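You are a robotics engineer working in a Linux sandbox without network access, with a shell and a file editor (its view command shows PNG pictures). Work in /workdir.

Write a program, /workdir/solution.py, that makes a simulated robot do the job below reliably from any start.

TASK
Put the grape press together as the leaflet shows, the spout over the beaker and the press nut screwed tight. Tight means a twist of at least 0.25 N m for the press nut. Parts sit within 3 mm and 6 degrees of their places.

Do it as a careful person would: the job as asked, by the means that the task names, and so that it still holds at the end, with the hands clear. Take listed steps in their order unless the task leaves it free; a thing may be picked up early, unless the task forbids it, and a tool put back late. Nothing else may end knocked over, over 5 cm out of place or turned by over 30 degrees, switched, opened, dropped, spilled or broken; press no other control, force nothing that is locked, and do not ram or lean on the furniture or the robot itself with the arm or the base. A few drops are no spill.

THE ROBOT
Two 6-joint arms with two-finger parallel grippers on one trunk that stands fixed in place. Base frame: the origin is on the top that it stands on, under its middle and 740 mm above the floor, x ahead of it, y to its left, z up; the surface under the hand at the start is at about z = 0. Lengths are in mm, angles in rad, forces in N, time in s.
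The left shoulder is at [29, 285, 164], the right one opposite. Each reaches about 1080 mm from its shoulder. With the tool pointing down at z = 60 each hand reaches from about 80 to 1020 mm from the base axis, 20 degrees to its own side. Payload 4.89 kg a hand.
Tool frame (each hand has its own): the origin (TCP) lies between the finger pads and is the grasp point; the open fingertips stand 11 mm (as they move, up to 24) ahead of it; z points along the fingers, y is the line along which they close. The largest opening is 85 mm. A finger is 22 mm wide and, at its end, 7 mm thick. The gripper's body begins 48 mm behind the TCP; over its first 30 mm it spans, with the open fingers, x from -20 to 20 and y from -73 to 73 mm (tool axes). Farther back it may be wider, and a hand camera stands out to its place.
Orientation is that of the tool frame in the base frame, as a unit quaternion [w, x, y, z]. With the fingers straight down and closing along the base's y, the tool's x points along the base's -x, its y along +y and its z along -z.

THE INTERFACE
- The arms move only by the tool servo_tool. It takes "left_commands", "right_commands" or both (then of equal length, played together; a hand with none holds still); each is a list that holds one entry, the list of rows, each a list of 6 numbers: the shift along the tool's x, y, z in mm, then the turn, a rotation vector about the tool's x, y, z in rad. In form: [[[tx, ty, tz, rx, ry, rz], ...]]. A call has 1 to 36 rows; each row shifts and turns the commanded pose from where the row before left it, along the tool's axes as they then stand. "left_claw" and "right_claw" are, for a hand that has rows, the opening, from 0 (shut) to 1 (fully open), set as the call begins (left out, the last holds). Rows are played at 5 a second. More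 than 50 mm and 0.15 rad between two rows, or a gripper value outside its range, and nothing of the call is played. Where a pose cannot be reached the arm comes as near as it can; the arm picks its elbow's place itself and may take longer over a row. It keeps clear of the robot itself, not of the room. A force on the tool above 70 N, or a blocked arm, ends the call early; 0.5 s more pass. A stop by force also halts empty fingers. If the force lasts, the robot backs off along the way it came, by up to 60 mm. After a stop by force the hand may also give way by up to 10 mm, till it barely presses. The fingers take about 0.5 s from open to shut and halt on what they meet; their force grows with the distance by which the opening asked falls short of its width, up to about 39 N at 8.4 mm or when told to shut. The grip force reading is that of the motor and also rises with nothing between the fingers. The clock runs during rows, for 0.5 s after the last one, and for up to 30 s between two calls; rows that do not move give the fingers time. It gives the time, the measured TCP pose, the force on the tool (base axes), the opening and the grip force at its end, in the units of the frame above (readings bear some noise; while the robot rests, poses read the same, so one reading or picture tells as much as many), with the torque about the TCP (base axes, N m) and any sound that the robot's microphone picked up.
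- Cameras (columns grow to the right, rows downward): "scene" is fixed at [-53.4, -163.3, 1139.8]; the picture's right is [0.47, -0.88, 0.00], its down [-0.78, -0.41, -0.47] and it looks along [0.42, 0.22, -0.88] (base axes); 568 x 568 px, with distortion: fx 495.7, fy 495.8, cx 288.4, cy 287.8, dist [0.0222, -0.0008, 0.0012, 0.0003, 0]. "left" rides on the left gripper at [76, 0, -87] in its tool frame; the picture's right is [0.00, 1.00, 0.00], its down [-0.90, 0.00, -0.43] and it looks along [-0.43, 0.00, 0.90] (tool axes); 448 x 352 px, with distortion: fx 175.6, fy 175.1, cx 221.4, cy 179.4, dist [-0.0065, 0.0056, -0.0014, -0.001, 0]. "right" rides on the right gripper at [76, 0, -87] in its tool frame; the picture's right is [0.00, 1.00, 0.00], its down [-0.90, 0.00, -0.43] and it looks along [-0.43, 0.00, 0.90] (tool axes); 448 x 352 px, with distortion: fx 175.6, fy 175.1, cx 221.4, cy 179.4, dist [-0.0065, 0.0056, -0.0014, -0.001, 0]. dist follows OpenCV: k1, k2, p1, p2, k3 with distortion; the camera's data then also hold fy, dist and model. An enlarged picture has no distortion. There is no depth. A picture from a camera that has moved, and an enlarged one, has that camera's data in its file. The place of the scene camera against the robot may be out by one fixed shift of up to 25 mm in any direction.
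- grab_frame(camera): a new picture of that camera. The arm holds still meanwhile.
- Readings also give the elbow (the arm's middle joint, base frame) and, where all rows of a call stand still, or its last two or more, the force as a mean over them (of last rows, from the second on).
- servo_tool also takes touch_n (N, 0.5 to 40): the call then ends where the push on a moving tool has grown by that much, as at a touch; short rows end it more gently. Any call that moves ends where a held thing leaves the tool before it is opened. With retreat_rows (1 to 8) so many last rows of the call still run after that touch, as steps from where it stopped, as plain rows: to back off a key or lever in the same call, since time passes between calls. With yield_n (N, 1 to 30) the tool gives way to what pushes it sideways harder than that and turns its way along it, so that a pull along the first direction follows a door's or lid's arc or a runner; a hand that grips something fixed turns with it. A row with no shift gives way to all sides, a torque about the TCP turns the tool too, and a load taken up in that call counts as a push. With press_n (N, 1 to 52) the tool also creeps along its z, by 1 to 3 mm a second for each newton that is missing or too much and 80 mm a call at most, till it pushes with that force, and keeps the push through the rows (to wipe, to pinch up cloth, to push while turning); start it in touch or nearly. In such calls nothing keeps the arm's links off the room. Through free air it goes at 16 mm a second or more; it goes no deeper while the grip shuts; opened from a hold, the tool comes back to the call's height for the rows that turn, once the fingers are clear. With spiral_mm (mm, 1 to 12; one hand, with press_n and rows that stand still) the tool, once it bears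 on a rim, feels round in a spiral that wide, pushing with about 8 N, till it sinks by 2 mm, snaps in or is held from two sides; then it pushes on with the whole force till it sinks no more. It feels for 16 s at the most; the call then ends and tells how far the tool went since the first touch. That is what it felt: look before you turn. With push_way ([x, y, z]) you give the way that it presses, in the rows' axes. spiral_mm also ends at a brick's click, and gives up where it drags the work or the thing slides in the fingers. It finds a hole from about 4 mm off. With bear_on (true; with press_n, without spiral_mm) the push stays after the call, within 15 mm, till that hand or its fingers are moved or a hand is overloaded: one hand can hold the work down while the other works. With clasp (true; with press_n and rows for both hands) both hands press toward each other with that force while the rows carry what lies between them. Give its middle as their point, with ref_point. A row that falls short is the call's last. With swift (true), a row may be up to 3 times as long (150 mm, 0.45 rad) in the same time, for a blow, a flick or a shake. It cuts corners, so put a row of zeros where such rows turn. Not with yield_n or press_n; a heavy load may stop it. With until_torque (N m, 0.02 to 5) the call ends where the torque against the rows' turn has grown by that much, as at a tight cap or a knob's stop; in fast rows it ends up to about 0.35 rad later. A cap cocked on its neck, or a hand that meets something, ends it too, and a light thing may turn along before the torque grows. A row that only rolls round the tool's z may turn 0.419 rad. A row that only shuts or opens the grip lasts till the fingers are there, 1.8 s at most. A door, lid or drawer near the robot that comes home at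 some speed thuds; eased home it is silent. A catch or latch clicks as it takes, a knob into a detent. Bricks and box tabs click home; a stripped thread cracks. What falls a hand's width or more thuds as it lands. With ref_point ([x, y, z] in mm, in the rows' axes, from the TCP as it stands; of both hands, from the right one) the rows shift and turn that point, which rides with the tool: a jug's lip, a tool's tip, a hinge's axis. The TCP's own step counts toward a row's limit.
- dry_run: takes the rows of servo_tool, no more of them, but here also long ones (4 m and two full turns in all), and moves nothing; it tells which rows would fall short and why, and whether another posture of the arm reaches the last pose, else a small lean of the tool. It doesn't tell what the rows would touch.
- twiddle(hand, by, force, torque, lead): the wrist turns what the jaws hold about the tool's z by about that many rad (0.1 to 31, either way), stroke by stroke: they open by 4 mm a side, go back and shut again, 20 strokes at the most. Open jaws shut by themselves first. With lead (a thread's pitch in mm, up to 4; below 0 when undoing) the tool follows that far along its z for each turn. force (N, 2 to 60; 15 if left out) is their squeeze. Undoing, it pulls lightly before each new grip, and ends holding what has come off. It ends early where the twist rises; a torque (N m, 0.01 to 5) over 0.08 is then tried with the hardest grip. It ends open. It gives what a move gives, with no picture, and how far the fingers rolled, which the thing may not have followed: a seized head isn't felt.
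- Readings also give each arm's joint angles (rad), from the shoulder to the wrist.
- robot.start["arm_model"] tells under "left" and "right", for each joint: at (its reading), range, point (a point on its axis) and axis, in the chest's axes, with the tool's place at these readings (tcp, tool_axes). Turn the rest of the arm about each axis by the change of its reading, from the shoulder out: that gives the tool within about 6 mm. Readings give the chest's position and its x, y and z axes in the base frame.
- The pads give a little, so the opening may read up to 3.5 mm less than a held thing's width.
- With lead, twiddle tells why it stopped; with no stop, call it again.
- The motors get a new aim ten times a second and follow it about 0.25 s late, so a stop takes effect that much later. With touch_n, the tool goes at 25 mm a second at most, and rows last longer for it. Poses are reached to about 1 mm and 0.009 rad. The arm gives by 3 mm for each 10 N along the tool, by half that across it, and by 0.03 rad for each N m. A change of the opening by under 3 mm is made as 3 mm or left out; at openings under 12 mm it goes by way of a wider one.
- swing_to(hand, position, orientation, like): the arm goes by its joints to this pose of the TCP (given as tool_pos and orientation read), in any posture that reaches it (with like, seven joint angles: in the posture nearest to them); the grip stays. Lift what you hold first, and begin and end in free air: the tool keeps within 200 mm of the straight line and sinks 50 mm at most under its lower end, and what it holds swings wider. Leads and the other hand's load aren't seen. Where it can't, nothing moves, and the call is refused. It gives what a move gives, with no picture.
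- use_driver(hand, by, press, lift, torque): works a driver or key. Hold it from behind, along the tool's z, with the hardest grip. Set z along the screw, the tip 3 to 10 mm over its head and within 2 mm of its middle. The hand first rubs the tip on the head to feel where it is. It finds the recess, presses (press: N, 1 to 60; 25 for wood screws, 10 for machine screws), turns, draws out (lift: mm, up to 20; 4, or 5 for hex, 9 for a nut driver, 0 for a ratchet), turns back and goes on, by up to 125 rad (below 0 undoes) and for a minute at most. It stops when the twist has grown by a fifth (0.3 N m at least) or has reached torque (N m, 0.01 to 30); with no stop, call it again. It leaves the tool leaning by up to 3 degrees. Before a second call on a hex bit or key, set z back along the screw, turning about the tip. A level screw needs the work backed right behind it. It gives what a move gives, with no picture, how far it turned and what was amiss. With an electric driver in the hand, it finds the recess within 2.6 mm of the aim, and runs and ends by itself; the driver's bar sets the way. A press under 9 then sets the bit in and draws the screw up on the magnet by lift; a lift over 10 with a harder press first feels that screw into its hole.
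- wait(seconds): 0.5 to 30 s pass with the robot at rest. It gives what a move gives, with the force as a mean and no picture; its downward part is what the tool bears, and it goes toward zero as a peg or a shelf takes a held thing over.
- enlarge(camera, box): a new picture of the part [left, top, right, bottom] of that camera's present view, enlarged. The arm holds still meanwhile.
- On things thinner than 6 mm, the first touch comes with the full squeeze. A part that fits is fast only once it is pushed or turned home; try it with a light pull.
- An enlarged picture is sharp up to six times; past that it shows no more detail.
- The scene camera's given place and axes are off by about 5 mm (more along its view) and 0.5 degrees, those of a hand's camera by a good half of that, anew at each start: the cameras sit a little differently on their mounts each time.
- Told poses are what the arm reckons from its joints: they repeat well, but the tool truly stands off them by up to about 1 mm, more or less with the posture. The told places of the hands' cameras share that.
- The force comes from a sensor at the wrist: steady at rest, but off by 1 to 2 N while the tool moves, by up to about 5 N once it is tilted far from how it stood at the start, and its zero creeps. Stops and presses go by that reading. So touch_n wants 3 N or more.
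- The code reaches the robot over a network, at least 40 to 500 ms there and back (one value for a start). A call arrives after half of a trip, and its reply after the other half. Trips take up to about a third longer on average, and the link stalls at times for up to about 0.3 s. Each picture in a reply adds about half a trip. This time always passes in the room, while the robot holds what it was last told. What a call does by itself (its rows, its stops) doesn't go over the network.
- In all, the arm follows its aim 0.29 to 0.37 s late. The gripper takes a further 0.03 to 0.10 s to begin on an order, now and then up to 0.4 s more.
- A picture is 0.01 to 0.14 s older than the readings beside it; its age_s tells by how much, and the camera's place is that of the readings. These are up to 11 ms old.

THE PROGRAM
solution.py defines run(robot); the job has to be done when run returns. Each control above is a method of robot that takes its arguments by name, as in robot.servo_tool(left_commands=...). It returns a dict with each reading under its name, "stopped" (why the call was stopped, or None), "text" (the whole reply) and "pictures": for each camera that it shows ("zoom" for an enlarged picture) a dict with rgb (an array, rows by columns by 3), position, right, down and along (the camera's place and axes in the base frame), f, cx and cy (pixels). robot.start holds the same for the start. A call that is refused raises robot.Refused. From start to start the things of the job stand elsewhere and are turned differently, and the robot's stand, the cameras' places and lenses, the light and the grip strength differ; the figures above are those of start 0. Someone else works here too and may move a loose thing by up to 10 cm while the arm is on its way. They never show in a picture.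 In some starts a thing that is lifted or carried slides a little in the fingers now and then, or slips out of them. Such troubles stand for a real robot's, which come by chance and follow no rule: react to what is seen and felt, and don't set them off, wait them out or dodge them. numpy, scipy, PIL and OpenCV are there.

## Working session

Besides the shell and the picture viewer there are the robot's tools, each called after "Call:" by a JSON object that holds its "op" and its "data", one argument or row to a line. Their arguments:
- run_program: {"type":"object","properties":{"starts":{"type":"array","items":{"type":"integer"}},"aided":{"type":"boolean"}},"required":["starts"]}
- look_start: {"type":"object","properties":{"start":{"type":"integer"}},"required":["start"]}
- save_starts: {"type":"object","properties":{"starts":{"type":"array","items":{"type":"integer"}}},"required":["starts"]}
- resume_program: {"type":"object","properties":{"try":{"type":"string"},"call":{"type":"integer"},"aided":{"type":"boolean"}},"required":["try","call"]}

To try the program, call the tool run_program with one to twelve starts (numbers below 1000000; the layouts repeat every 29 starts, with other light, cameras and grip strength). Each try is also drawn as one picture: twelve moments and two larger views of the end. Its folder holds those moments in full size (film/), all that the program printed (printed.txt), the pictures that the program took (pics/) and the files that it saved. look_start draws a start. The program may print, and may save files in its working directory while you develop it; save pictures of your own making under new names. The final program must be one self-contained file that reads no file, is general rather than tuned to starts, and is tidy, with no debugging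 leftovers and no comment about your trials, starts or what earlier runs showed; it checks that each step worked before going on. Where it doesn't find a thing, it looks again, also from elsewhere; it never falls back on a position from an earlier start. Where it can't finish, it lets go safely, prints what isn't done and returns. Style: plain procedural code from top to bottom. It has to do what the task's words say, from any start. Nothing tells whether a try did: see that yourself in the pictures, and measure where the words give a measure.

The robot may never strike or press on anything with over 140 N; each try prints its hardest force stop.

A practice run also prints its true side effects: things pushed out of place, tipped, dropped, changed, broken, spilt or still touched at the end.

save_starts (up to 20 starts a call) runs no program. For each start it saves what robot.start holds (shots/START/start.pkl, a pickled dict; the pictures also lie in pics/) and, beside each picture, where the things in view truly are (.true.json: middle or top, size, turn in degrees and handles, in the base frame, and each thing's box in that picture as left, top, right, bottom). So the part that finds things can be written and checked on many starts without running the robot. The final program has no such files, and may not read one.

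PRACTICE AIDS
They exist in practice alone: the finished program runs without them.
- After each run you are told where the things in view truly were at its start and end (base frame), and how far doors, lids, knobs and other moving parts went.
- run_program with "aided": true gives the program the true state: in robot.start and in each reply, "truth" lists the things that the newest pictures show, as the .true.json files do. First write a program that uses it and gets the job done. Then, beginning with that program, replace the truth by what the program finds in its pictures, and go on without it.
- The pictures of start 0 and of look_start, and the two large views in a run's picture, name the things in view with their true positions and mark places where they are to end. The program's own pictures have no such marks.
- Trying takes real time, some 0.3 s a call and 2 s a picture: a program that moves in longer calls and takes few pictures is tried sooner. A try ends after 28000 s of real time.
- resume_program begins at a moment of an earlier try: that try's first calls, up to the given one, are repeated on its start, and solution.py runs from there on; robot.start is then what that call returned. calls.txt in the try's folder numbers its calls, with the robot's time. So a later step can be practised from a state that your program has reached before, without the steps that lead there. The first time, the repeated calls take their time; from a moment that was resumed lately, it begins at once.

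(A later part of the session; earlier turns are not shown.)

```bash
cd /workdir && cat src/c_vision.py
```

```text
# ---------------------------------------------------------------- pictures

def camera_pose(hand, tool):
    mount = STATE["mount"][hand]
    pose = tool @ shift(*(CAMERA_PLACE + mount[:3])) @ turn(*mount[3:])
    pose[:3, :3] = pose[:3, :3] @ CAMERA_AXES
    return pose


def project(view, points):
    seen = moved(inverse(camera_pose(view["hand"], view["tool"])), points)
    return view["centre"] + view["f"] * seen[..., :2] / np.maximum(seen[..., 2:], 1.0)


def sample(image, pixels):
    flat = pixels.reshape(-1, pixels.shape[-2], 2).astype(np.float32)
    values = cv2.remap(image, flat, None, cv2.INTER_LINEAR, borderMode=cv2.BORDER_CONSTANT)
    return values.reshape(*pixels.shape[:-1], -1)


def edge_ways(image):
    """The normal of the edge at each pixel, as a vector at twice its angle, and the grain of the image."""
    across = cv2.Sobel(image, cv2.CV_32F, 1, 0) / 8
    down = cv2.Sobel(image, cv2.CV_32F, 0, 1) / 8
    xx, yy, xy = (across * across).sum(2), (down * down).sum(2), (across * down).sum(2)
    grain = max(0.5, float(np.sqrt(np.percentile(xx + yy, 35))))
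    floor = (1.5 * grain + 0.012 * image.mean(2)) ** 2 * 2
    return np.dstack([xx - yy, 2 * xy]) / (xx + yy + floor)[..., None], grain


def make_view(hand, picture, tool, opening):
    """A picture with what is needed to match edges in it."""
    image = cv2.GaussianBlur(picture["rgb"].astype(np.float32), (0, 0), 1.0)
    ways, grain = edge_ways(image)
    return {"hand": hand, "tool": tool, "opening": opening, "image": image, "ways": ways, "grain": grain,
            "f": picture["f"], "centre": np.array([picture["cx"], picture["cy"]])}


# ---------------------------------------------------------------- shapes

def rectangle(x, y, height):
    """The sides of a level rectangle with these half lengths, as pairs of corners."""
    corners = [(x, y, height), (-x, y, height), (-x, -y, height), (x, -y, height)]
    return list(zip(corners, corners[1:] + corners[:1]))


def stave_lines(foot):
    """The edges of a stave from this height up, as pairs of corners."""
    x, y, z = STAVE_SIZE * [0.5, 0.5, 1]
    lines = rectangle(x, y, z - CHAMFER) + rectangle(x - CHAMFER, y - CHAMFER, z) + rectangle(x, y, foot)
    return lines + [(corner, (*corner[:2], z - CHAMFER)) for corner, _ in rectangle(x, y, foot)]


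def make_shape(name):
    """Edge points with their directions, and the solids that can hide them."""
    edges, boxes, walls, tubes, section = [], [], [], [], None
    if name in OUTLINES:
        outline = OUTLINES[name]
        edges = [circle(r, z, int(np.clip(1.6 * r, 24, 90))) for r, z in outline if r > 0]
        section = np.zeros((4 * 240, 4 * 90), np.uint8)
        cv2.fillPoly(section, [np.round(4 * np.array(outline)).astype(np.int32)], 1)
        section = cv2.erode(section, np.ones((3, 3), np.uint8))
        walls = [(ra, za, zb) for (ra, za), (rb, zb) in zip(outline, outline[1:]) if ra == rb and 8 < zb - za < 100]
    if name == "pan":
        edges = [(p[p[:, 0] < 73], t[p[:, 0] < 73]) for p, t in edges]
        edges += [segment((80, y, 23.5), (105, y, 23.5), 2.0) for y in (-12, -9, 9, 12)]
        ends = [segment((r, y, 19.5), (r + 2.5, y, 19.5)) for r in (44.4, 57.5) for y in (-8, 8)]
        edges += [(moved(turn(z=angle), p), moved(turn(z=angle), t)) for angle in SOCKET_ANGLES for p, t in ends]
    if name == "nut":
        tubes = [(*segment((17 * way, 0, 15.6), (44 * way, 0, 15.6), 2.0), 5.0) for way in (-1, 1)]
    if name == "beaker":
        edges = [edges[0], edges[-1]]
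        tubes = [(*circle(24.8, 44.7, 60), 1.7)]
    if name == "stand":
        edges += [segment(np.add(a, BOARD_MIDDLE), np.add(b, BOARD_MIDDLE), 6.0) for a, b in rectangle(135.25, 95, 0)]
        points, ways = circle(27.1, BOARD_TOP, 40)
        edges.append((points + [RECESS_X, 0, 0], ways))
    stave = [(np.array([0, 0, 50.0]), STAVE_SIZE / 2 - inset) for inset in ((0.2, 0.2, 1.7), (1.7, 1.7, 0.2))]
    bar_top = RACK_TOP - MAT_TOP
    if name == "stave":
        edges = [segment(a, b, 3.0 if a[2] != b[2] else 1.5 if a[1] == b[1] else 0.6) for a, b in stave_lines(CHAMFER)]
        boxes = stave
    if name in ("bars", "rack"):
        edges = [segment((-135, y, bar_top), (135, y, bar_top), 8.0) for y in (-39, -16, 16, 39)]
        boxes = [(np.array([0, y, 0]), np.array([133.7, 11.3, bar_top - 0.3])) for y in (-27.5, 27.5)]
    if name == "bars":
        slots = [np.add(side, [x, y, 0]) for x, y in RACK_PLACES for side in rectangle(13.5, 5, bar_top)]
        edges += [segment(*side) for side in slots]
        edges += [segment((x, y - 11, bar_top), (x, y + 11, bar_top)) for x in (-134, 134) for y in (-27.5, 27.5)]
    if name == "rack":
        for x, y in RACK_PLACES:
            edges += [segment(np.add(a, [x, y, 0]), np.add(b, [x, y, 0]), 4.0 if a[2] > 50 else 14.0)
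                      for a, b in stave_lines(bar_top) if a[2] < STAVE_SIZE[2]]
            boxes.append((stave[0][0] + [x, y, 0], stave[0][1]))
    return {"points": np.vstack([e[0] for e in edges]), "ways": np.vstack([e[1] for e in edges]),
            "boxes": boxes, "walls": walls, "tubes": tubes, "section": section}


SHAPES = {name: make_shape(name) for name in [*OUTLINES, "stave", "bars", "rack"]}


def inside(name, points):
    shape = SHAPES[name]
    found = np.zeros(points.shape[:-1], bool)
    if shape["section"] is not None:
        rows, columns = shape["section"].shape
        column = np.minimum(np.round(4 * np.hypot(points[..., 0], points[..., 1])), columns - 1).astype(int)
        row = np.clip(np.round(4 * points[..., 2]), -1, rows - 1).astype(int)
        found |= shape["section"][row, column] > 0
    for middle, half in shape["boxes"]:
        found |= (np.abs(points - middle) < half).all(-1)
    return found


def inside_gripper(points, opening):
    x, y, z = np.abs(points[..., 0]), np.abs(points[..., 1]) - opening / 2, points[..., 2] - fingertip(opening)
    pads = (x < 12) & (y > -0.3) & (y < 14) & (z < 1) & (z > -45)
    links = (x < 20) & (y > np.minimum(3, z + 52)) & (y < 60) & (z < -33)
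    return pads | links


def seen_edges(name, pose, view, others=()):
    """Those edge points of a thing that the camera can see, in the thing's frame."""
    shape = SHAPES[name]
    eye = moved(inverse(pose), place_of(camera_pose(view["hand"], view["tool"])))
    edges = [(shape["points"], shape["ways"])]
    for radius, low, high in shape["walls"]:
        if length(eye[:2]) > 1.3 * radius:
            for side in (-1, 1):
                angle = np.arctan2(eye[1], eye[0]) + side * np.arccos(radius / length(eye[:2]))
                x, y = radius * np.cos(angle), radius * np.sin(angle)
                edges.append(segment((x, y, low), (x, y, high), 2.5))
    for points, ways, radius in shape["tubes"]:
        aside = np.cross(eye - points, ways)
        edges += [(points + side * aside / np.linalg.norm(aside, axis=1, keepdims=True), ways) for side in (-radius, radius)]
    points, ways = np.vstack([e[0] for e in edges]), np.vstack([e[1] for e in edges])
    pixels = project(view, moved(pose, points))
    rows, columns = view["image"].shape[:2]
    keep = (pixels > 3).all(1) & (pixels[:, 0] < columns - 4) & (pixels[:, 1] < rows - 4)
    points, ways = points[keep], ways[keep]
    sight = eye - points
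    far = np.linalg.norm(sight, axis=1, keepdims=True)
    steps = np.minimum(np.r_[0.7:20:1.0, 20:170:2.5], far)
    rays = points[:, None] + steps[..., None] * (sight / far)[:, None]
    hidden = inside(name, rays).any(1)
    for other, where in others:
        if apart(where, pose) < 330:
            hidden |= inside(other, moved(inverse(where) @ pose, rays[:, 2:])).any(1)
    near_hand = eye - np.minimum(np.r_[40:150:3.0], far)[..., None] * (sight / far)[:, None]
    hidden |= inside_gripper(moved(inverse(view["tool"]) @ pose, near_hand), view["opening"]).any(1)
    return points[~hidden], ways[~hidden]


def edge_pixels(view, pose, points, ways):
    """Where edge points fall in the picture, and the edges' normals there."""
    pixels = project(view, moved(pose, points))
    along = project(view, moved(pose, points + 0.2 * ways)) - pixels
    along /= np.maximum(np.linalg.norm(along, axis=1, keepdims=True), 1e-9)
    return pixels, np.stack([along[:, 1], -along[:, 0]], 1)


# ---------------------------------------------------------------- fitting

def nearest_edges(view, pixels, normals, reach):
    """The offset of the likeliest picture edge along each normal, and whether there is one."""
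    steps = np.arange(-reach - 1.0, reach + 1.01, 0.5)
    along = np.stack([-normals[:, 1], normals[:, 0]], 1)
    lines = pixels[:, None] + steps[:, None] * normals[:, None]
    rows, columns = view["image"].shape[:2]
    profile = sum(sample(view["image"], np.clip(lines + side * along[:, None], 0, [columns - 1, rows - 1]))
                  for side in (-2.0, 0.0, 2.0)) / 3
    slope = np.linalg.norm(profile[:, 2:] - profile[:, :-2], axis=2)
    steps = steps[2:-2]
    before, here, after = slope[:, :-2], slope[:, 1:-1], slope[:, 2:]
    peaks = (here >= before) & (here >= after) & (here > 1.8 * view["grain"])
    best = np.argmax(peaks * np.sqrt(here) * np.exp(-(steps / reach) ** 2), 1)
    pick = np.arange(len(best)), best
    bend = np.minimum(before[pick] - 2 * here[pick] + after[pick], -1e-6)
    return steps[best] + np.clip(0.25 * (before[pick] - after[pick]) / bend, -0.5, 0.5), peaks[pick]


def support(name, pose, view, others=()):
    """How well the thing's edges lie on edges of the picture: about 0 (not at all) to 1."""
    points, ways = seen_edges(name, pose, view, others)
    if len(points) < 15:
        return 0.0
    pixels, normals = edge_pixels(view, pose, points, ways)
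    offsets, found = nearest_edges(view, pixels, normals, 3)
    doubled = np.stack([normals[:, 0] ** 2 - normals[:, 1] ** 2, 2 * normals[:, 0] * normals[:, 1]], 1)
    agree = (sample(view["ways"], pixels[None])[0] * doubled).sum(1)
    return float(np.mean(found * np.exp(-(offsets / 2.0) ** 2) * np.clip(2 * agree, 0, 1)))


def refine(name, pose, views, loose, reaches=(8, 5, 3, 3), others=(), calibrate=False):
    """Draws a pose onto the pictures' edges. loose tells how far each of its six freedoms may go.

    With calibrate, the camera's place on its mount is solved for as well.
    """
    first, hand = pose, views[0]["hand"]
    pivot = (0, 0, STAVE_SIZE[2] if name == "stave" else 0)
    stiffness = 1 / np.r_[loose, [6, 6, 6, 0.01, 0.01, 0.01] if calibrate else [1e-6] * 6] ** 2
    for reach in reaches:
        matches = []
        for view in views:
            points, ways = seen_edges(name, pose, view, others)
            if len(points) >= 10:
                pixels, normals = edge_pixels(view, pose, points, ways)
                offsets, found = nearest_edges(view, pixels, normals, reach)
                matches.append((view, points[found], normals[found], (pixels + offsets[:, None] * normals)[found]))
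        for _ in range(4 if matches else 0):
            slopes, misses = [], []
            for view, points, normals, targets in matches:
                camera, world = camera_pose(hand, view["tool"]), moved(pose, points)
                seen = moved(inverse(camera), world)
                pull = np.c_[normals, -(normals * seen[:, :2]).sum(1) / seen[:, 2]] @ camera[:3, :3].T
                pull *= view["f"] / seen[:, 2:]
                axes = view["tool"][:3, :3]
                slopes.append(np.c_[pull, np.cross(world - moved(pose, pivot), pull),
                                    -pull @ axes, -np.cross(world - place_of(camera), pull) @ axes])
                misses.append(((project(view, world) - targets) * normals).sum(1))
            slopes, misses = np.vstack(slopes), np.concatenate(misses)
            weights = 0.3 / (1 + (misses / (0.3 * reach)) ** 2)
            drift = np.r_[moved(pose, pivot) - moved(first, pivot), turn_of(pose @ inverse(first)),
                          STATE["mount"][hand] * calibrate]
            step = -np.linalg.solve(slopes.T @ (slopes * weights[:, None]) + np.diag(stiffness),
                                    slopes.T @ (weights * misses) + stiffness * drift)
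            pose = shift(*step[:3]) @ turned_about(pose, moved(pose, pivot), step[3:6])
            if calibrate:
                STATE["mount"][hand] = STATE["mount"][hand] + step[6:]
    return pose


def slide_to_fit(name, guesses, view, reach, others=()):
    """Slides each guessed pose across the picture by up to reach; gives (score, pose), the best first."""
    eye = camera_pose(view["hand"], view["tool"])
    ways_map = cv2.GaussianBlur(view["ways"], (0, 0), 2.0)
    results = []
    for pose in guesses:
        points, ways = seen_edges(name, pose, view, others)
        if len(points) < 15:
            continue
        points, ways = points[::1 + len(points) // 200], ways[::1 + len(points) // 200]
        pixels, normals = edge_pixels(view, pose, points, ways)
        middle = moved(pose, points.mean(0))
        scale = view["f"] / max(moved(inverse(eye), middle)[2], 1.0)
        span = np.arange(-round(reach * scale / 3), round(reach * scale / 3) + 1) * 3.0
        slides = np.stack(np.meshgrid(span, span), -1).reshape(-1, 2)
        doubled = np.stack([normals[:, 0] ** 2 - normals[:, 1] ** 2, 2 * normals[:, 0] * normals[:, 1]], 1)
        scores = (sample(ways_map, pixels + slides[:, None]) * doubled).sum(2).mean(1)
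        best = int(np.argmax(scores))
        step, sight = eye[:3, :2] @ slides[best] / scale, middle - place_of(eye)
        if abs(sight[2]) > 0.5 * length(sight):
            step -= sight * step[2] / sight[2]
        results.append((float(scores[best]), shift(*step) @ pose))
    return sorted(results, key=lambda result: -result[0])


def best_fit(name, guesses, views, reach, loose, others=(), keep=5):
    """The pose that fits all views best, from many guesses, with its worst support in any view."""
    def rated(pose):
        supports = [support(name, pose, view, others) for view in views]
        return np.mean(supports), min(supports), pose

    fits = []
    for _, pose in slide_to_fit(name, guesses, views[0], reach, others)[:keep]:
        pose = refine(name, pose, views[:1], loose, (10, 6, 4), others)
        fits.append(rated(refine(name, pose, views, loose, (8, 5, 3, 3) if views[1:] else (3, 3), others)))
    if not fits:
        return guesses[0], 0.0
    # Rims and chamfers show as close pairs of lines, so the neighbours of the best fit are tried too.
    pose = max(fits, key=lambda fit: fit[0])[2]
    for x, y in ((2, 0), (-2, 0), (0, 2), (0, -2)):
        if loose[0 if x else 1] >= 1:
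            fits.append(rated(refine(name, shift(x, y) @ pose, views, loose, (4, 3, 3), others)))
    _, worst, pose = max(fits, key=lambda fit: fit[0])
    return pose, worst


# ---------------------------------------------------------------- finding by colour

def colour_features(view):
    """The picture in the terms of COLOURS; the camera's colour cast is kept from its first picture."""
    logs = np.log(view["image"] + 4)
    features = np.dstack([logs[..., 0] - logs[..., 1], logs[..., 2] - logs[..., 1], logs[..., 1]])
    if view["hand"] not in STATE["cast"]:
        blueness = features[..., 1] - features[..., 0]
        mat = features[blueness > np.percentile(blueness, 98) - 0.15]
        STATE["cast"][view["hand"]] = np.median(mat[:, :2], 0) - COLOURS["mat"][0][:2]
    features[..., :2] -= STATE["cast"][view["hand"]]
    ground = np.zeros(features.shape[:2], bool)
    for colour in ("mat", "table", "oak"):
        ground |= np.abs(features[..., :2] - COLOURS[colour][0][:2]).max(2) < 0.08
    features[..., 2] -= np.median(features[..., 2][ground] if ground.mean() > 0.05 else features[..., 2])
    return features


def likeness(features, colour):
    middle, spread = COLOURS[colour]
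    return np.exp(-0.5 * (((features - middle) / spread) ** 2).sum(-1)).astype(np.float32)


def plan_grid(view, cell=2.0):
    """The x and y of a square grid on the table under the camera."""
    x, y, z = place_of(camera_pose(view["hand"], view["tool"]))
    span = np.arange(-0.85 * z, 0.85 * z, cell)
    return np.stack(np.meshgrid(x + span, y + span, indexing="ij"), -1)


def plan_of(view, image, grid, height):
    """An image of the view laid out on the grid at this height, with the gripper blanked."""
    pixels = project(view, np.dstack([grid, np.full(grid.shape[:2], float(height))]))
    ahead = pixels[..., 1:] < view["centre"][1] + 0.14 * view["f"]
    return np.squeeze(sample(image, pixels) * ahead)


def mean_over(plan, mask):
    """At each cell of a plan, the mean of the plan under a mask that is centred there."""
    return cv2.filter2D(plan.astype(np.float32), -1, mask / mask.sum(), borderType=cv2.BORDER_CONSTANT)


def peaks_of(score, grid, count):
    """The indices of the best cells that lie well apart."""
    score, peaks = score.copy(), []
    for _ in range(count):
        peaks.append(np.unravel_index(np.argmax(score), score.shape))
        score[np.linalg.norm(grid - grid[peaks[-1]], axis=2) < 40] = 0
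    return peaks


def all_but(view, bodies):
    """A mask of the picture that is 0 over these convex bodies, each given by points."""
    mask = np.ones(view["image"].shape[:2], np.float32)
    for points in bodies:
        cv2.fillConvexPoly(mask, cv2.convexHull(np.clip(project(view, points), -9999, 9999).astype(np.int32)), 0.0)
    return mask


def spots(name, view, bodies, count):
    """The likeliest places of a thing in a picture from above, as (score, pose); over 1 is a plain sighting."""
    plain, height, rings = LOOKS[name]
    features, grid = colour_features(view), plan_grid(view)
    score = plan_of(view, all_but(view, bodies), grid, height) / plain
    for colour, inner, outer, level in rings:
        radii = 2.0 * np.hypot(*np.mgrid[-outer // 2:outer // 2 + 1, -outer // 2:outer // 2 + 1])
        plan = plan_of(view, likeness(features, colour.split()[-1]), grid, level)
        share = np.clip(mean_over(plan, (radii >= inner) & (radii <= outer)), 0, 1)
        score *= (1 - share) ** 2 if colour.startswith("not") else share
    return [(float(score[peak]), shift(*grid[peak], height)) for peak in peaks_of(score, grid, count)]


def lying_staves(view, bodies, count):
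    """The likeliest places of staves that lie flat, as (score, pose); a pose's x runs along the stave."""
    grid, angles = plan_grid(view), np.radians(np.arange(0, 180, 4))
    ways = edge_ways(plan_of(view, view["image"], grid, 30.0))[0]
    oak = plan_of(view, likeness(colour_features(view), "oak") * all_but(view, bodies), grid, 30.0)
    x, y = 2.0 * np.mgrid[-28:29, -28:29]
    scores = []
    for angle in angles:
        along, across = x * np.cos(angle) + y * np.sin(angle), y * np.cos(angle) - x * np.sin(angle)
        parallel = ways[..., 0] * np.cos(2 * angle) - ways[..., 1] * np.sin(2 * angle)
        shares = [mean_over(oak, (np.abs(along) < 47) & (np.abs(across) < 11))]
        for side in (-1, 1):
            shares += [mean_over(parallel, (np.abs(along) < 45) & (np.abs(across - 13 * side) < 2)),
                       mean_over(-parallel, (np.abs(across) < 11) & (np.abs(along - 50 * side) < 3))]
        scores.append(np.prod(np.clip(shares, 0.02, 1), 0) / PLAIN_STAVE)
    score, best = np.max(scores, 0), np.argmax(scores, 0)
    return [(float(score[peak]), shift(*grid[peak], 30) @ turn(z=angles[best[peak]])) for peak in peaks_of(score, grid, count)]


def red_way(view, pose, angles, points):
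    """The one of these turns of a pose about its axis that puts the points on the most red."""
    red = likeness(colour_features(view), "red")
    poses = [pose @ turn(z=angle) for angle in angles]
    return max(poses, key=lambda each: sample(red, project(view, moved(each, points))[None]).mean())


def rack_guesses(view, bodies):
    """Poses of the rack near the long strip of oak that a picture from above shows."""
    grid = plan_grid(view, 5.0)
    plan = plan_of(view, likeness(colour_features(view), "oak") * all_but(view, bodies), grid, 55.0)
    x, y = 5.0 * np.mgrid[-36:37, -36:37]
    best = []
    for angle in np.radians(np.arange(0, 180, 5)):
        along, across = np.abs(x * np.cos(angle) + y * np.sin(angle)), np.abs(y * np.cos(angle) - x * np.sin(angle))
        strip = (along < 140) & (across < 42)
        border = (along < 165) & (across < 85) & ((along > 145) | (across > 60))
        score = mean_over(plan, strip) - 2 * mean_over(plan, border)
        best.append((score.max(), angle, grid[np.unravel_index(np.argmax(score), score.shape)]))
    _, angle, place = max(best, key=lambda each: each[0])
    return [shift(*place, MAT_TOP) @ turn(z=angle + twist) for twist in np.radians(np.arange(-8, 9, 2))]
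```

```bash
cd /workdir && cat src/d_look.py
```

```text
# ---------------------------------------------------------------- looking

def take_picture(hand, box):
    reply = STATE["robot"].enlarge(camera=hand, box=[int(round(edge)) for edge in box])
    return make_view(hand, reply["pictures"]["zoom"], tool_pose(hand), opening_of(hand))


def look(hand, point, radius):
    """An enlarged picture of what lies within the radius of a point."""
    lens = STATE["lens"][hand]
    rows, columns = lens["rgb"].shape[:2]
    x, y, z = moved(inverse(camera_pose(hand, tool_pose(hand))), point)
    high = np.clip(lens["f"] * radius * length((x, y, z)) / z ** 2, rows / 12, rows / 2)
    wide = high * columns / rows
    column = np.clip(lens["cx"] + lens["f"] * x / z, wide, columns - wide)
    row = np.clip(lens["cy"] + lens["f"] * y / z, high, rows - high)
    return take_picture(hand, (column - wide, row - high, column + wide, row + high))


def overview(hand, x, y):
    """A wide picture of the table from high above this place."""
    park(other_hand(hand))
    travel(hand, shift(x, y, 400.0) @ DOWN, opening=FULL_OPENING)
    middle = STATE["lens"][hand]["cx"]
    return take_picture(hand, (middle - 130, 0, middle + 130, 204))


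def look_down_on(hand, point, radius, earlier=(), slant=0.0):
    """Looks at a point from about this slant, and from well aside of the earlier views."""
    park(other_hand(hand))
    here, choices = tool_pose(hand), []
    sights = [unit(place_of(camera_pose(view["hand"], view["tool"])) - point) for view in earlier]
    height = max(VIEW_HEIGHT, point[2] + 90)
    for dx, dy in np.mgrid[-200:201:40, -200:201:40].reshape(2, -1).T:
        for roll in {-1.6, -0.8, 0.0, 0.8, 1.6, round(roll_of(hand, here), 1)}:
            tool = tool_at(hand, (point[0] + dx, point[1] + dy, height), roll=roll)
            camera = camera_pose(hand, tool)
            x, y, z = moved(inverse(camera), point)
            if abs(x) < 0.6 * z and -0.75 * z < y < 0.05 * z - 0.5 * radius and strain(hand, tool) < 1.3:
                sight = unit(place_of(camera) - point)
                cost = abs(np.arccos(sight[2]) - slant) + 3 * strain(hand, tool) + abs(roll - roll_of(hand, here)) / 8
                cost += apart(tool, here) / 1500
                choices.append((cost + sum(5 * max(0.0, 0.42 - length(sight - old)) for old in sights), tool))
    for _, tool in sorted(choices, key=lambda choice: choice[0])[:120:4]:
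        if in_reach(hand, route(hand, here, tool)):
            travel(hand, tool, opening=FULL_OPENING)
            return look(hand, point, radius)
    raise RuntimeError("no viewpoint is in reach")


def press_bodies(hand, board=False):
    """The outlines of the press, of the beaker in its recess and maybe of the board, to be left out of a search."""
    names = [name for name, _ in STATE["fitted"]]
    bodies = [np.vstack([circle(85 if "pan" in names else 62, z, 12)[0] for z in (65, 100)] +
                        [circle(70 if "stave" in names else 25, 205, 12)[0]])]
    if "beaker" in names:
        bodies.append(np.vstack([circle(38, z, 12)[0] for z in (15, 100)]) + [RECESS_X + 8, 0, 0])
    if board:
        bodies.append([(x, y, BOARD_TOP) for x in (-185, 105) for y in (-105, 105)])
    return [moved(STATE["stand"][hand], body) for body in bodies]


def find_stand():
    """Finds the stand roughly, from above: by its colours or, with parts on it, near where it was."""
    for x, y in ((350, 50), (450, 150), (330, 200), (450, -50)):
        view = overview("left", x, y)
        starts = [(shift(*pose[:2, 3]), 180, 12) for _, pose in spots("stand", view, [], 2)]
        for start, swing, reach in [(STATE["stand"]["left"], 42, 110)] if STATE["fitted"] else starts:
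            guesses = [start @ turn(z=angle) for angle in np.radians(np.arange(-swing, swing, 6))]
            pose, score = best_fit("stand", guesses, [view], reach, (10, 10, 3, 0.002, 0.002, 0.1), keep=3)
            if support("stand", pose, view, fitted_parts(pose)[1:]) > (0.45 if STATE["fitted"] else 0.6):
                return shift(z=-pose[2, 3]) @ pose
    raise RuntimeError("the press stand was not found")


def calibrate(hand, pose):
    """Looks at the stand from many sides, and solves for its pose and for the camera's place on the hand."""
    park(other_hand(hand))
    x, y, _ = place_of(pose)
    STATE["stand"][hand], wide, close = pose, [], []
    if not STATE["fitted"]:
        STATE["mount"][hand] = np.zeros(6)
    for dx, dy, roll in ((0, 110, 0.0), (0, 0, -2.1), (0, 0, 0.0), (0, 0, 2.1), (0, -110, 0.0)):
        tool = tool_at(hand, (x + dx, y + dy * side_of(hand), 280.0), roll=roll)
        if in_reach(hand, [tool]):
            travel(hand, tool, opening=FULL_OPENING)
            wide.append(look(hand, moved(pose, (0, 0, 100)), 135 if STATE["fitted"] else 95))
            if dy == 0:
                close.append(look(hand, moved(pose, (0, 0, 212)), 20))
    if len(close) < 2:
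        raise RuntimeError("the stand is out of reach")
    loose = (10, 10, 0.3, 0.001, 0.001, 0.1)
    for views, reaches in ((wide, (24, 16, 10, 6, 4, 3)), (wide + close, (8, 5, 3, 3))):
        pose = refine("stand", pose, views, loose, reaches, fitted_parts(pose)[1:], calibrate=not STATE["fitted"])
    if np.mean([support("stand", pose, view, fitted_parts(pose)[1:]) for view in wide]) < 0.5:
        raise RuntimeError("the stand could not be measured")
    STATE["stand"][hand] = pose


def measure_stand():
    """Finds the stand and measures it with both hands."""
    for tries_left in (2, 1, 0):
        try:
            calibrate("left", find_stand())
            return calibrate("right", STATE["stand"]["left"])
        except RuntimeError:
            if not tries_left:
                raise


def stand_is_there(hand, load=()):
    """Whether a new picture shows the stand where it was measured; load is what the hand holds."""
    stand = STATE["stand"][hand]
    view = look(hand, moved(stand, (-30, 0, 50)), 150)
    others = [*fitted_parts(stand)[1:], *load]
    pose, score = best_fit("stand", [stand], [view], 0, (5, 5, 0.3, 0.001, 0.001, 0.03), others)
    return score > 0.2 and apart(pose, stand) < 4


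def find_wall():
    """The y of the table's left edge, where a wall may stand."""
    park("right")
    travel("left", shift(370, 330, 400) @ DOWN, opening=FULL_OPENING)
    rows, columns = STATE["lens"]["left"]["rgb"].shape[:2]
    view = take_picture("left", (columns / 2, 0, columns, rows / 2))
    grid = np.stack(np.mgrid[200:460:4.0, NEAREST_WALL - 40:800:4.0], -1)
    table = plan_of(view, likeness(colour_features(view), "table"), grid, 0.0).mean(0)
    beyond = (table < 0.4 * table.max()) & (np.arange(len(table)) > np.argmax(table))
    return max(NEAREST_WALL, grid[0, np.argmax(beyond), 1] - 5)


def note_loose_parts(hand, view):
    """Keeps the places of the parts that lie about in a view, to stay clear of them."""
    middle = place_of(camera_pose(hand, view["tool"]))[:2]
    seen = [part for part in STATE["loose"] if length(part[2][:2, 3] - middle) > 230]
    left = [name for name, _ in STEPS[1 + len(STATE["fitted"]):] if name in LOOKS]
    for name in set(left):
        for score, pose in spots(name, view, press_bodies(hand, board=True), left.count(name)):
            pose, limbs = shift(*pose[:2, 3], MAT_TOP), {"pan": SPOUT, "nut": NUT_BAR}.get(name)
            if score > 1:
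                seen.append((score, name, red_way(view, pose, np.arange(0, 6.3, 0.1), limbs) if limbs else pose))
    STATE["loose"] = []
    for score, name, pose in sorted(seen, key=lambda part: -part[0]):
        if name in left and all(apart(pose, part[2]) > 40 for part in STATE["loose"]):
            STATE["loose"].append((score, name, pose))
            left.remove(name)


def guesses_at(name, rough):
    """Poses in which a part may lie about a rough pose: flat, or propped on the edge of something."""
    x, y, half = *rough[:2, 3], SIZES[name][1] / 2
    if name == "stave":
        return [shift(x, y, foot + 5 + half * abs(np.sin(pitch))) @ turn(z=heading_of(rough) + twist)
                @ turn(y=np.pi / 2 + pitch) @ turn(z=roll) @ shift(z=-half)
                for foot, pitch in [(RACK_TOP, 0.0)] + [(MAT_TOP, pitch) for pitch in (0, 0.2, -0.2, 0.4, -0.4, 0.7, -0.7)]
                for twist in (0.0, 0.1, -0.1) for roll in (1.57, 1.2, 1.94, 0.0)]
    tilts = {"pan": (), "nut": (), "washer": (0.25,), "hoop": (0.2,), "plate": (0.3,), "strainer": (0.3,),
             "block": (0.25, 0.5), "beaker": (0.25, 0.5, 1.57)}[name]
    turns = [turn(z=np.radians(a)) for a in {"pan": range(0, 36, 6), "nut": range(0, 180, 8)}.get(name, (0,))]
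    turns += [turn(tilt * np.cos(a), tilt * np.sin(a)) for tilt in tilts for a in np.radians(np.arange(0, 360, 30))]
    return [shift(x, y, foot + half) @ each @ shift(z=-half) for each in turns for foot in (MAT_TOP, 2.0, MAT_TOP + 11)]


def measure(hand, name, rough):
    """The pose of a part near a rough pose from two close views, or None if it is not there."""
    if rough[1, 3] * side_of(hand) < -100:
        hand = other_hand(hand)
    others, loose = [*fitted_parts(STATE["stand"][hand]), ("bars", STATE["rack"])], (10, 10, 5, 0.15, 0.15, 0.15)
    radius, half = SIZES[name][0], SIZES[name][1] / 2
    views = [look_down_on(hand, place_of(rough), max(radius, half) + 35)]
    pose, score = best_fit(name, guesses_at(name, rough), views, 35, loose, others)
    if score < 0.3:
        return None
    rough = shift(*moved(pose, (0, 0, half))) @ turn(z=heading_of(rough))
    views.append(look_down_on(hand, place_of(rough), max(radius, half) + 22, views))
    pose, score = best_fit(name, [pose] + guesses_at(name, rough), views, 8, loose, others, keep=8)
    if name == "pan":
        pose, score = best_fit(name, [red_way(views[1], pose, SOCKET_ANGLES, SPOUT)], views, 0, loose, others)
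    return pose if score > (0.55 if name == "stave" else 0.4) else None


def sightings(name, hand):
    """Yields (hand, rough pose) for where a part may lie: on this hand's side of the table first, doubtful ones last."""
    doubtful = []
    for hand in (hand, other_hand(hand)):
        for x, y in ((370, 330), (520, 260), (370, 60), (400, 420)):
            view = overview(hand, x, side_of(hand) * y)
            note_loose_parts(hand, view)
            bodies = press_bodies(hand)
            if name == "stave":
                found = lying_staves(view, bodies + [moved(stave, BODIES[name]) for stave in STATE["staves"]], 2)
            else:
                found = spots(name, view, bodies, 2)
            for score, rough in found:
                score *= 1.0 if rough[0, 3] < WORK_DEPTH + 70 else 0.5
                if score > 0.6:
                    yield hand, rough
                else:
                    doubtful.append((score, hand, rough))
    for _, hand, rough in sorted(doubtful, key=lambda sighting: -sighting[0])[:8]:
        yield hand, rough


def find_part(name, hand):
    """The pose of a part that lies about."""
    for hand, rough in sightings(name, hand):
        try:
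            pose = measure(hand, name, rough)
        except RuntimeError as trouble:
            print(f"{name}: {trouble}")
        else:
            if pose is not None:
                return pose
    raise RuntimeError(f"the {name} was not found")


def find_rack(hand):
    """Finds the rack, and the staves that stand in it."""
    loose = (15, 15, 0.5, 0.002, 0.002, 0.1)
    for x, y in ((470, 230), (560, 330), (400, 130)):
        view = overview(hand, x, side_of(hand) * y)
        guesses = rack_guesses(view, press_bodies(hand, board=True)) + ([] if STATE["rack"] is None else [STATE["rack"]])
        fits = [best_fit(name, guesses, [view], 35, loose, keep=3) for name in ("rack", "bars")]
        rack, score = max(fits, key=lambda fit: fit[1])
        if score > 0.45:
            break
    else:
        raise RuntimeError("the rack of staves was not found")
    STATE["rack"], STATE["staves"] = rack, [rack @ shift(x, y) for x, y in RACK_PLACES]


def count_staves(hand):
    """Looks anew which of the rack's slots hold a stave."""
    find_rack(hand)
    middle, slots = moved(STATE["rack"], (0, 0, 70)), STATE["staves"]
    views = [look_down_on(hand, middle, 150)]
    views.append(look_down_on(hand, middle, 150, views))
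    STATE["staves"] = []
    for slot in slots:
        others = [("bars", STATE["rack"])] + [("stave", other) for other in slots if other is not slot]
        pose, score = best_fit("stave", [slot], views, 3, (0.9, 0.9, 0.3, 0.004, 0.004, 0.005), others)
        if score > 0.4:
            STATE["staves"].append(pose)


def find_stave(hand, troubles):
    """The pose of the next stave. One that has got out of the rack is taken last, unless it seems to be in the way."""
    if troubles or not STATE["staves"]:
        count_staves(hand)
    fitted = [name for name, _ in STATE["fitted"]].count("stave")
    if not STATE["staves"] or (troubles % 4 == 3 and len(STATE["staves"]) + fitted < len(RACK_PLACES)):
        return find_part("stave", hand)
    return STATE["staves"][troubles // 2 % len(STATE["staves"])]
```

```bash
cd /workdir && cat src/e_job.py
```

```text
# ---------------------------------------------------------------- gripping

def grip_on(point, width, reach, lean):
    """The tool's pose in a part's frame."""
    return shift(*point) @ turn(y=lean) @ DOWN @ shift(z=reach - fingertip(width))


def way_up(tool):
    """The way that leads up between the pads."""
    return unit([0, 0, 1] - tool[2, 1] * tool[:3, 1])


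def alike(pose, others):
    return any(apart(pose, other) < 25 and angle_between(pose, other) < 0.33 for other in others)


def cost_of(hand, tool, fingers, maps):
    """How awkward a pose of the tool is: 0 with plenty of room, 20 and more where it would hit something."""
    if tool[2, 2] > -0.3 or strain(hand, tool) > 1.3:
        return 20.0
    points = hand_points(hand, tool, fingers)
    where = cells(points)
    beyond = points[points[:, 2] < UNKNOWN_TOP, 0].max(initial=0.0) - max(tool[0, 3] + 25, WORK_DEPTH)
    return (sum(cost for heights, cost in maps if (points[:, 2] < heights[where]).any())
            + 3 * strain(hand, tool) + max(0.0, beyond) / 40 + abs(roll_of(hand, tool)) / 10)


def spare_seats(name):
    """Places to set a part aside: for a stave the rack's empty slots, else where other parts have lain."""
    if name == "stave":
        slots = [STATE["rack"] @ shift(x, y) for x, y in RACK_PLACES]
        return [slot for slot in slots if all(apart(slot, stave) > 15 for stave in STATE["staves"])]
    return [spot for spot in STATE["vacated"] if min(strain(hand, shift(z=30) @ spot @ DOWN) for hand in HANDS) < 0.1
            and all(apart(spot, pose) > SIZES[name][0] + SIZES[other][0] for _, other, pose in STATE["loose"])]


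def moves_for(hand, name, pose, seat):
    """The ways for a hand to take a part, each with its cost and with the seats that suit it best.

    They lead to the part's seat on the stand or, if seat is None, to a spare one.
    """
    press, things = fitted_parts(STATE["stand"][hand]), loose_things(pose)
    taking = margin_maps(press + things, min(MAT_TOP, moved(pose, BODIES[name])[:, 2].min()))
    putting = margin_maps(press + things if seat is None or name == "beaker" else things, MAT_TOP)
    seats = spare_seats(name) if seat is None else [STATE["stand"][hand] @ seat]
    poses = [pose, pose @ shift(z=STAVE_SIZE[2]) @ turn(x=np.pi)] if name == "stave" else [pose]
    moves = []
    for point, width, reach, turns, leans in STOPGAPS.get(name, []) if seat is None else GRIPS[name]:
        fingers = finger_points(width + LEEWAY[name][0])
        puts = {"stave": turns, "pan": turns, "hoop": range(18, 360, 36)}.get(name, AROUND)
        for lean in leans:
            grip = grip_on(point, width, reach, lean)
            ends = [(put, each @ turn(z=np.radians(put))) for each in seats for put in puts]
            ends = sorted([(cost_of(hand, end @ grip, fingers, putting), put, end) for put, end in ends], key=lambda e: e[0])
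            for lying, take in itertools.product(poses, turns):
                spin = turn(z=np.radians(take))
                # The pan has only one way round, and is not gripped near its spout.
                suit = [e for e in ends if e[0] < 20 and (name != "pan" or (e[1] == take and (spin @ grip)[0, 3] < 60))]
                if suit:
                    tool = lying @ spin @ grip
                    cost = cost_of(hand, tool, fingers, taking) + suit[0][0] + 2 * abs(lean) + 5 * (seat is None)
                    cost += 2 * alike(tool, STATE["tried"]) + length(place_of(tool) - STATE["shoulder"][hand]) / 300
                    moves.append({"cost": cost, "hand": hand, "name": name, "pose": lying, "grip": spin @ grip,
                                  "width": width, "reach": reach, "direct": seat is not None,
                                  "seats": [end @ inverse(spin) for _, _, end in suit[:7:3]]})
    return moves


def plan_move(name, pose, seat):
    """The best of all ways to take a part that a dry run finds in reach, with the seat that it leads to."""
    moves = [move for hand in HANDS for goal in (seat, None) for move in moves_for(hand, name, pose, goal)]
    refused = {hand: [] for hand in HANDS}
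    for move in sorted(moves, key=lambda each: each["cost"]):
        hand, grip, tool = move["hand"], move["grip"], move["pose"] @ move["grip"]
        if move["cost"] < 20 and len(refused[hand]) < 40 and not alike(tool, refused[hand]):
            park(other_hand(hand))
            way = route(hand, tool_pose(hand), shift(*HOVER * way_up(tool)) @ tool)
            way += [shift(-5, y, -3) @ tool for y in (-5, 5)]
            for end in move["seats"] if in_reach(hand, way) else []:
                if in_reach(hand, way + route(hand, tool, end @ grip, (name, inverse(grip)))):
                    STATE["tried"].append(tool)
                    return {**move, "seat": end}
            refused[hand].append(tool)
    raise RuntimeError("neither hand can take it")


def draw_from_collar(hand, name, pose):
    """Draws a held part out from under the collar at an arm's foot; gives its new pose."""
    for shoulder in STATE["shoulder"].values():
        out, up = (place_of(pose) - shoulder) * [1, 1, 0], pose[:3, 2]
        under = COLLAR_RADIUS + 6 + SIZES[name][0] - length(out)
        if under > 0:
            raised, drawn = shift(*2 * up), shift(*under * unit(out - (out @ up) * up))
            go(hand, raised @ tool_pose(hand), drawn @ raised @ tool_pose(hand), step=3.0)
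            return drawn @ pose
    return pose


def pick_up(move):
    """Takes a part and lifts it clear."""
    hand, name, pose, grip, width, reach = (move[key] for key in ("hand", "name", "pose", "grip", "width", "reach"))
    opening, up = width + LEEWAY[name][0], way_up(pose @ grip)
    travel(hand, shift(*HOVER * up) @ pose @ grip, opening=opening)
    standing = name == "stave" and tilt_of(pose) < 0.2
    radius, half = SIZES[name][0], SIZES[name][1] / 2
    view = look(hand, moved(pose, (0, 0, 80 if standing else half)), min(radius if standing else max(radius, half), 85) + 20)
    loose = (3, 3, 0.3, 0.01, 0.01, 0.01) if name == "stave" else (3, 3, 0.7, 0.01, 0.01, 0.02)
    pose, score = best_fit(name, [pose], [view], 4, loose, [("bars", STATE["rack"])])
    if score < 0.3:
        raise RuntimeError(f"the {name} is no longer where it was")
    settle(hand, shift(*(max(reach, 6) + 10) * up) @ pose @ grip)
    if feel(hand, pose @ grip, 4.0, 5.0):
        if apart(tool_pose(hand), pose @ grip) > max(4, reach / 2):
            raise RuntimeError(f"the fingers met something beside the {name}")
        # The fingertips come forward as they shut.
        go(hand, shift(*(fingertip(width) - fingertip(opening) + 0.5) * up) @ tool_pose(hand))
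        grip = inverse(pose) @ tool_pose(hand)
    set_opening(hand, 0.0)
    if not max(width - 5, 1.5) < opening_of(hand) < width + 3:
        raise RuntimeError(f"the fingers missed the {name}")
    STATE["loose"] = [part for part in STATE["loose"] if apart(part[2], pose) > 35]
    STATE["staves"] = [stave for stave in STATE["staves"] if apart(stave, pose) > 15]
    STATE["load"], STATE["taken"] = (name, inverse(grip)), draw_from_collar(hand, name, pose)
    go(hand, shift(*25 * up) @ tool_pose(hand), step=8.0)
    if name not in ("stave", "hoop") and tilt_of(pose) < 0.06 and abs(pose[2, 3] - MAT_TOP) < 3:
        STATE["vacated"].append(shift(*pose[:2, 3], MAT_TOP))


def in_hand(hand):
    """Measures the part between the fingers, where it may have slid. Gives its pose in the tool frame, and the view."""
    (name, held), tool = STATE["load"], tool_pose(hand)
    radius, half = SIZES[name][0], SIZES[name][1] / 2
    view = look(hand, moved(tool @ held, (0, 0, half)), min(np.hypot(radius, half), 85) + 12)
    down, by_rim = -tool[2, :3], name in ("pan", "hoop")
    sags = [angle * unit(np.cross(place_of(held), down)) for angle in np.arange(0, 0.21, 0.05)] if by_rim else [np.zeros(3)]
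    flat = name == "stave" and held[2, 2] < -0.99
    loose = (2, 0.3, 2, 0.004, 0.1, 0.002) if flat else (2, 2, 4, 0.1, 0.1, 0.03) if by_rim else (2, 1, 2, 0.03, 0.1, 0.03)

    def fit(slides, asides, swings):
        guesses = [turned_about(shift(*(slide * down + [aside, 0, 0])) @ held, (0, 0, 18), sag + [0, swing, 0])
                   for slide, aside, swing, sag in itertools.product(slides, asides, swings, sags)]
        return best_fit(name, guesses, [{**view, "tool": np.eye(4)}], 0, loose)

    pose, score = fit((0, 3, 6), (0, -2, 2), (0,))
    if score < 0.7:
        wide_pose, wide_score = fit((0, 4, 8), (0, -4, 4), np.arange(-0.5, 0.51, 0.1))
        if wide_score > max(score + 0.08, 0.55):
            pose, score = wide_pose, wide_score
    if score < 0.42:
        raise RuntimeError(f"the {name} is not seen in the fingers")
    if name != "stave" and (length(pose[:3, 2] - held[:3, 2]) > 0.25 or (not by_rim and apart(pose, held) > 10)):
        raise RuntimeError(f"the {name} has turned or slid in the fingers")
    return pose, view


# ---------------------------------------------------------------- putting in place

def socket_seat(hand, seat, view, stave, on_press):
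    """A stave's seat corrected by a new sight of the pan, which has some play on the stand, or of the rack."""
    others = fitted_parts(STATE["stand"][hand])
    if on_press:
        name, known = others.pop([name for name, _ in others].index("pan"))
        guesses, loose = [known @ turn(z=angle) for angle in (0, -0.02, 0.02)], (0.5, 0.5, 0.2, 0.001, 0.001, 0.02)
    else:
        name, known, others = "bars", STATE["rack"], [("stave", pose) for pose in STATE["staves"]]
        guesses, loose = [known], (2, 2, 0.2, 0.001, 0.001, 0.01)
    pose, score = best_fit(name, guesses, [view], 0, loose, others + [("stave", stave)])
    return pose @ inverse(known) @ seat if score > 0.4 else seat


def lower(hand, seat, entry, on_press=True):
    """Brings the held part down to its seat; entry is the height above that at which it meets its guide."""
    def height():
        return tool_pose(hand)[2, 3] - seated[2, 3]

    name, held = STATE["load"]
    goal, slack = entry - 12 if entry > 20 else 0.0, 6.5 if name in ("hoop", "washer") else 2.5
    hover = shift(z=entry + 12 + (25 if name in ("pan", "hoop") else 0))
    if name == "stave" and on_press:
        # Outside of the ring, the stave's foot is not hidden by its neighbours.
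        hover = shift(*15 * unit((seat - STATE["stand"][hand])[:2, 3])) @ hover
    for _ in range(3):
        travel(hand, hover @ seat @ inverse(held))
        pose, view = in_hand(hand)
        if on_press and view["tool"][2, 2] < -0.95 and not stand_is_there(hand, [(name, view["tool"] @ pose)]):
            raise RuntimeError("the stand has moved")
        seated = (socket_seat(hand, seat, view, view["tool"] @ pose, on_press) if name == "stave" else seat) @ inverse(pose)
        # The plate has to drop its last bit, as the palm would meet the spindle.
        lowest = max(0.0, PALM_LIMIT - seated[2, 3]) if name == "plate" else 0.0
        settle(hand, shift(z=entry + 4) @ seated)
        feel(hand, shift(z=goal - 3) @ seated, 2.0, 5.0)
        if height() > goal + slack:
            play(hand, [STILL], press_n=8, spiral_mm=4, push_way=[float(way) for way in -tool_pose(hand)[2, :3]])
            seated = shift(z=-height()) @ tool_pose(hand)
        if goal + slack > height() > lowest + 6:
            feel(hand, shift(z=lowest or 5) @ seated, 10.0, 10.0)
        if goal and not lowest and height() < 8:
            feel(hand, shift(z=-4) @ seated, 1.5, 4.0)
        if height() < lowest + slack:
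            return
        if feel(hand, shift(z=entry + 12 - height()) @ tool_pose(hand), 5.0, 10.0):
            STATE["load"] = None
            break
    raise RuntimeError(f"the {name} would not go on")


def set_down(hand, pose):
    """Sets the held part down on the table or, if it is an upright stave, in the rack."""
    name, held = STATE["load"]
    if name == "stave" and tilt_of(pose) < 0.2:
        lower(hand, pose, RACK_TOP - MAT_TOP, on_press=False)
    else:
        travel(hand, shift(z=40) @ pose @ inverse(held))
        feel(hand, shift(z=-6) @ pose @ inverse(held), 3.0, 5.0)


def let_go(hand, name):
    STATE["load"] = None
    if STATE["reply"][hand + "_gripper_force"] > 5:
        set_opening(hand, opening_of(hand) + LEEWAY[name][1])
    tool = tool_pose(hand)
    go(hand, shift(z=30) @ tool, step=8.0)
    if tool[2, 3] < VIEW_HEIGHT:
        go(hand, shift(z=max(VIEW_HEIGHT - tool[2, 3], 40)) @ tool)


def recover(hand, name):
    """After a trouble: puts a part that is still held back where it was taken, and raises the hand."""
    try:
        if STATE["load"]:
            set_opening(hand, 0.0)
            if opening_of(hand) > 1.5:
                set_down(hand, STATE["taken"])
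    except RuntimeError as trouble:
        print(f"{name}: {trouble}")
    try:
        let_go(hand, name)
    except RuntimeError as trouble:
        print(f"{name}: {trouble}")


def look_at_seat(hand, name, seat, slant=0.3):
    """Measures from two sides what is on a part's seat. Gives the pose that fits best, and its support.

    Both poses are in the stand's frame.
    """
    middle, radius = moved(seat, (0, 0, SIZES[name][1] * 0.7)), min(SIZES[name][0], 95) + 15
    views = [look_down_on(hand, moved(STATE["stand"][hand], middle), radius, slant=slant)]
    if not stand_is_there(hand):
        measure_stand()
        views = [look_down_on(hand, moved(STATE["stand"][hand], middle), radius, slant=slant)]
    stand = STATE["stand"][hand]
    views.append(look_down_on(hand, moved(stand, middle), radius, views, slant=slant))
    others = fitted_parts(stand)
    if name == "stave":
        guesses = [stand @ seat @ turn(x, y) for x in (0, 0.025, -0.025, 0.05, -0.05) for y in (0, 0.02, -0.02)]
        pose, score = best_fit(name, guesses, views, 0, (0.9, 0.9, 2, 0.003, 0.003, 0.02), others, keep=4)
    else:
        turns = {"nut": range(0, 180, 6), "pan": range(-18, 18, 3)}.get(name, [0])
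        guesses, loose = [stand @ seat @ turn(z=np.radians(angle)) for angle in turns], (2, 2, 3, 0.03, 0.03, 0.05)
        pose, score = best_fit(name, guesses, views, 3, loose, others)
        if name == "pan":
            pose, score = best_fit(name, [red_way(views[0], pose, SOCKET_ANGLES, SPOUT)], views, 0, loose, others)
    return inverse(stand) @ pose, score


def sits(name, pose, seat):
    """Whether a part is on its seat. A stave is judged by its foot, as it has some play until the hoop is on."""
    if name == "stave":
        return apart(pose, seat) < 4 and angle_between(pose, seat) < np.radians(7)
    middle = shift(z=SIZES[name][1] / 2)
    angle = angle_between(pose, seat) if name == "pan" else tilt_of(inverse(seat) @ pose)
    return apart(pose @ middle, seat @ middle) < 2.8 and angle < np.radians(5)


def seat_of(name, number):
    """A part's seat in the stand's frame, and the height above it at which the part meets its guide."""
    if name == "beaker":
        return shift(RECESS_X, 0, RECESS_FLOOR), 5.0
    if name == "stave":
        pan = dict(STATE["fitted"])["pan"]
        socket = turn(z=heading_of(pan) + SOCKET_ANGLES[number]) @ shift(SOCKET_RADIUS, 0, SOCKET_FLOOR)
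        return shift(*pan[:2, 3]) @ socket @ turn(z=np.pi / 2), 16.0
    height = SEAT_HEIGHTS[name] + number * SIZES[name][1]
    return shift(z=height) @ turn(z=np.pi), 15.0 if name == "hoop" else SPINDLE_TOP - height


def part_on_seat(hand, name, seat, felt):
    """The pose in the stand's frame of a part that is on or near its seat, or None. In doubt, it looks twice."""
    for slant in (0.3, 0.5):
        pose, score = look_at_seat(hand, name, seat, slant)
        there = score > (0.4 if felt or name == "stave" else 0.62)
        if (there and sits(name, pose, seat)) or (not felt and score < 0.3):
            break
    return pose if there else None


def fit_part(name, number):
    """Finds a part, takes it, puts it on its seat and checks it there; tries anew if it is not there."""
    hand = "left" if name in ("beaker", "pan", "hoop", "washer", "nut") else "right"
    (seat, entry), felt, STATE["tried"] = seat_of(name, number), False, []
    for troubles in range(9):
        try:
            found = part_on_seat(hand, name, seat, felt) if troubles else None
            if found is not None and sits(name, found, seat):
                STATE["fitted"].append((name, found))
                return hand
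            if found is not None:
                pose = STATE["stand"][hand] @ found
            else:
                pose = find_stave(hand, troubles) if name == "stave" else find_part(name, hand)
            move = plan_move(name, pose, seat)
            hand, felt = move["hand"], False
            pick_up(move)
            if move["direct"]:
                lower(hand, move["seat"], entry)
            else:
                set_down(hand, move["seat"])
            felt = move["direct"]
            let_go(hand, name)
        except RuntimeError as trouble:
            print(f"{name}: {trouble}")
            recover(hand, name)
    raise RuntimeError(f"the {name} could not be put in its place")


# ---------------------------------------------------------------- screwing

NUT_GRIP = grip_on(*GRIPS["nut"][0][:3], 0.0)


def twist_on(hand):
    """The torque with which the hand turns something clockwise, seen from above."""
    return float(STATE["reply"][hand + "_moment"][2])


def turn_nut(hand, nut):
    """Grips the nut's hub and turns it by half turns, then in small steps, until the twist is there."""
    width, coming = GRIPS["nut"][0][1], LEEWAY["nut"][0]
    axis = place_of(STATE["stand"][hand])[:2]
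    grips = [shift(*axis, nut[2, 3]) @ turn(z=heading_of(nut) + end) @ NUT_GRIP for end in (0, np.pi)]
    tool = min(grips, key=lambda grip: abs(roll_of(hand, grip) + 0.5))
    travel(hand, shift(z=20) @ tool, opening=width + coming)
    zero, near = twist_on(hand), False
    for _ in range(30):
        if feel(hand, tool, 10.0, 6.0):
            raise RuntimeError("the fingers met the nut's bar")
        set_opening(hand, 0.0)
        if abs(opening_of(hand) - width) > 4:
            raise RuntimeError("the fingers missed the nut")
        while (room := 1.6 - roll_of(hand, tool_pose(hand))) > 0.1:
            if near:
                play(hand, [[0, 0, 0, 0, 0, 0.08], STILL, STILL])
                if twist_on(hand) - zero > NUT_TWIST:
                    return
                near = twist_on(hand) - zero > 0.12
            else:
                count = int(np.ceil(room / 0.27))
                stopped = play(hand, [[0, 0, 0, 0, 0, room / count]] * count, press_n=4, until_torque=0.15)
                near = stopped is not None or twist_on(hand) - zero > 0.12
        here = tool_pose(hand)
        tool = tool_at(hand, (*axis, here[2, 3]), roll=roll_of(hand, here) - np.pi)
        back = [[0, 0, 0, 0, 0, -np.pi / 8]] * 8
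        if play(hand, [STILL] * 3 + [[0, 0, -20, 0, 0, 0], STILL] + back, width + coming):
            raise RuntimeError("the hand could not turn back")
    raise RuntimeError("the nut does not get tight")


def tighten_nut(hand):
    """Screws the nut down on the washer, and checks that it has got there."""
    (_, nut), seat = STATE["fitted"].pop(), shift(z=NUT_TIGHT_HEIGHT)
    for _ in range(3):
        try:
            turn_nut(hand, STATE["stand"][hand] @ nut)
            tight = True
        except RuntimeError as trouble:
            print(f"nut: {trouble}")
            tight = False
        above = tool_pose(hand)[2, 3] - NUT_GRIP[2, 3] - NUT_TIGHT_HEIGHT
        let_go(hand, "nut")
        nut, score = look_at_seat(hand, "nut", shift(z=np.clip(above - 3, 0, 12)) @ seat)
        if tight and score > 0.4 and sits("nut", nut, seat):
            return
    raise RuntimeError("the nut could not be screwed tight")


# ---------------------------------------------------------------- the job

def survey():
    """Finds the stand, the rack and the wall, and calibrates both hand cameras."""
    measure_stand()
    find_rack("right")
    STATE["wall"] = find_wall()


def do_step(name, number):
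    if name == "stand":
        survey()
    elif name == "nut":
        tighten_nut(fit_part(name, number))
    else:
        fit_part(name, number)


def begin(robot):
    start = robot.start
    STATE.update(robot=robot, reply=start, lens=start["pictures"], mount={hand: np.zeros(6) for hand in HANDS},
                 cast={}, shoulder={}, wall=NEAREST_WALL, stand={}, fitted=[], loose=[], rack=None, staves=[],
                 vacated=[], tried=[], load=None, taken=None)
    for hand in HANDS:
        STATE["shoulder"][hand] = np.add(start["arm_model"][hand]["point"][0], start["chest position"])


def run(robot):
    begin(robot)
    to_do = list(STEPS)
    try:
        for hand in HANDS:
            go(hand, shift(z=max(0.0, 400 - tool_pose(hand)[2, 3])) @ tool_pose(hand))
        while to_do:
            do_step(*to_do[0])
            to_do.pop(0)
        print("The press is put together and its nut is tight.")
    except (RuntimeError, robot.Refused) as trouble:
        print(f"Stopped: {trouble}. Not done: {', '.join(name for name, _ in to_do)}.")
    for hand in HANDS:
        try:
            park(hand)
        except (RuntimeError, robot.Refused) as trouble:
            print(f"Not parked: {trouble}.")
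```

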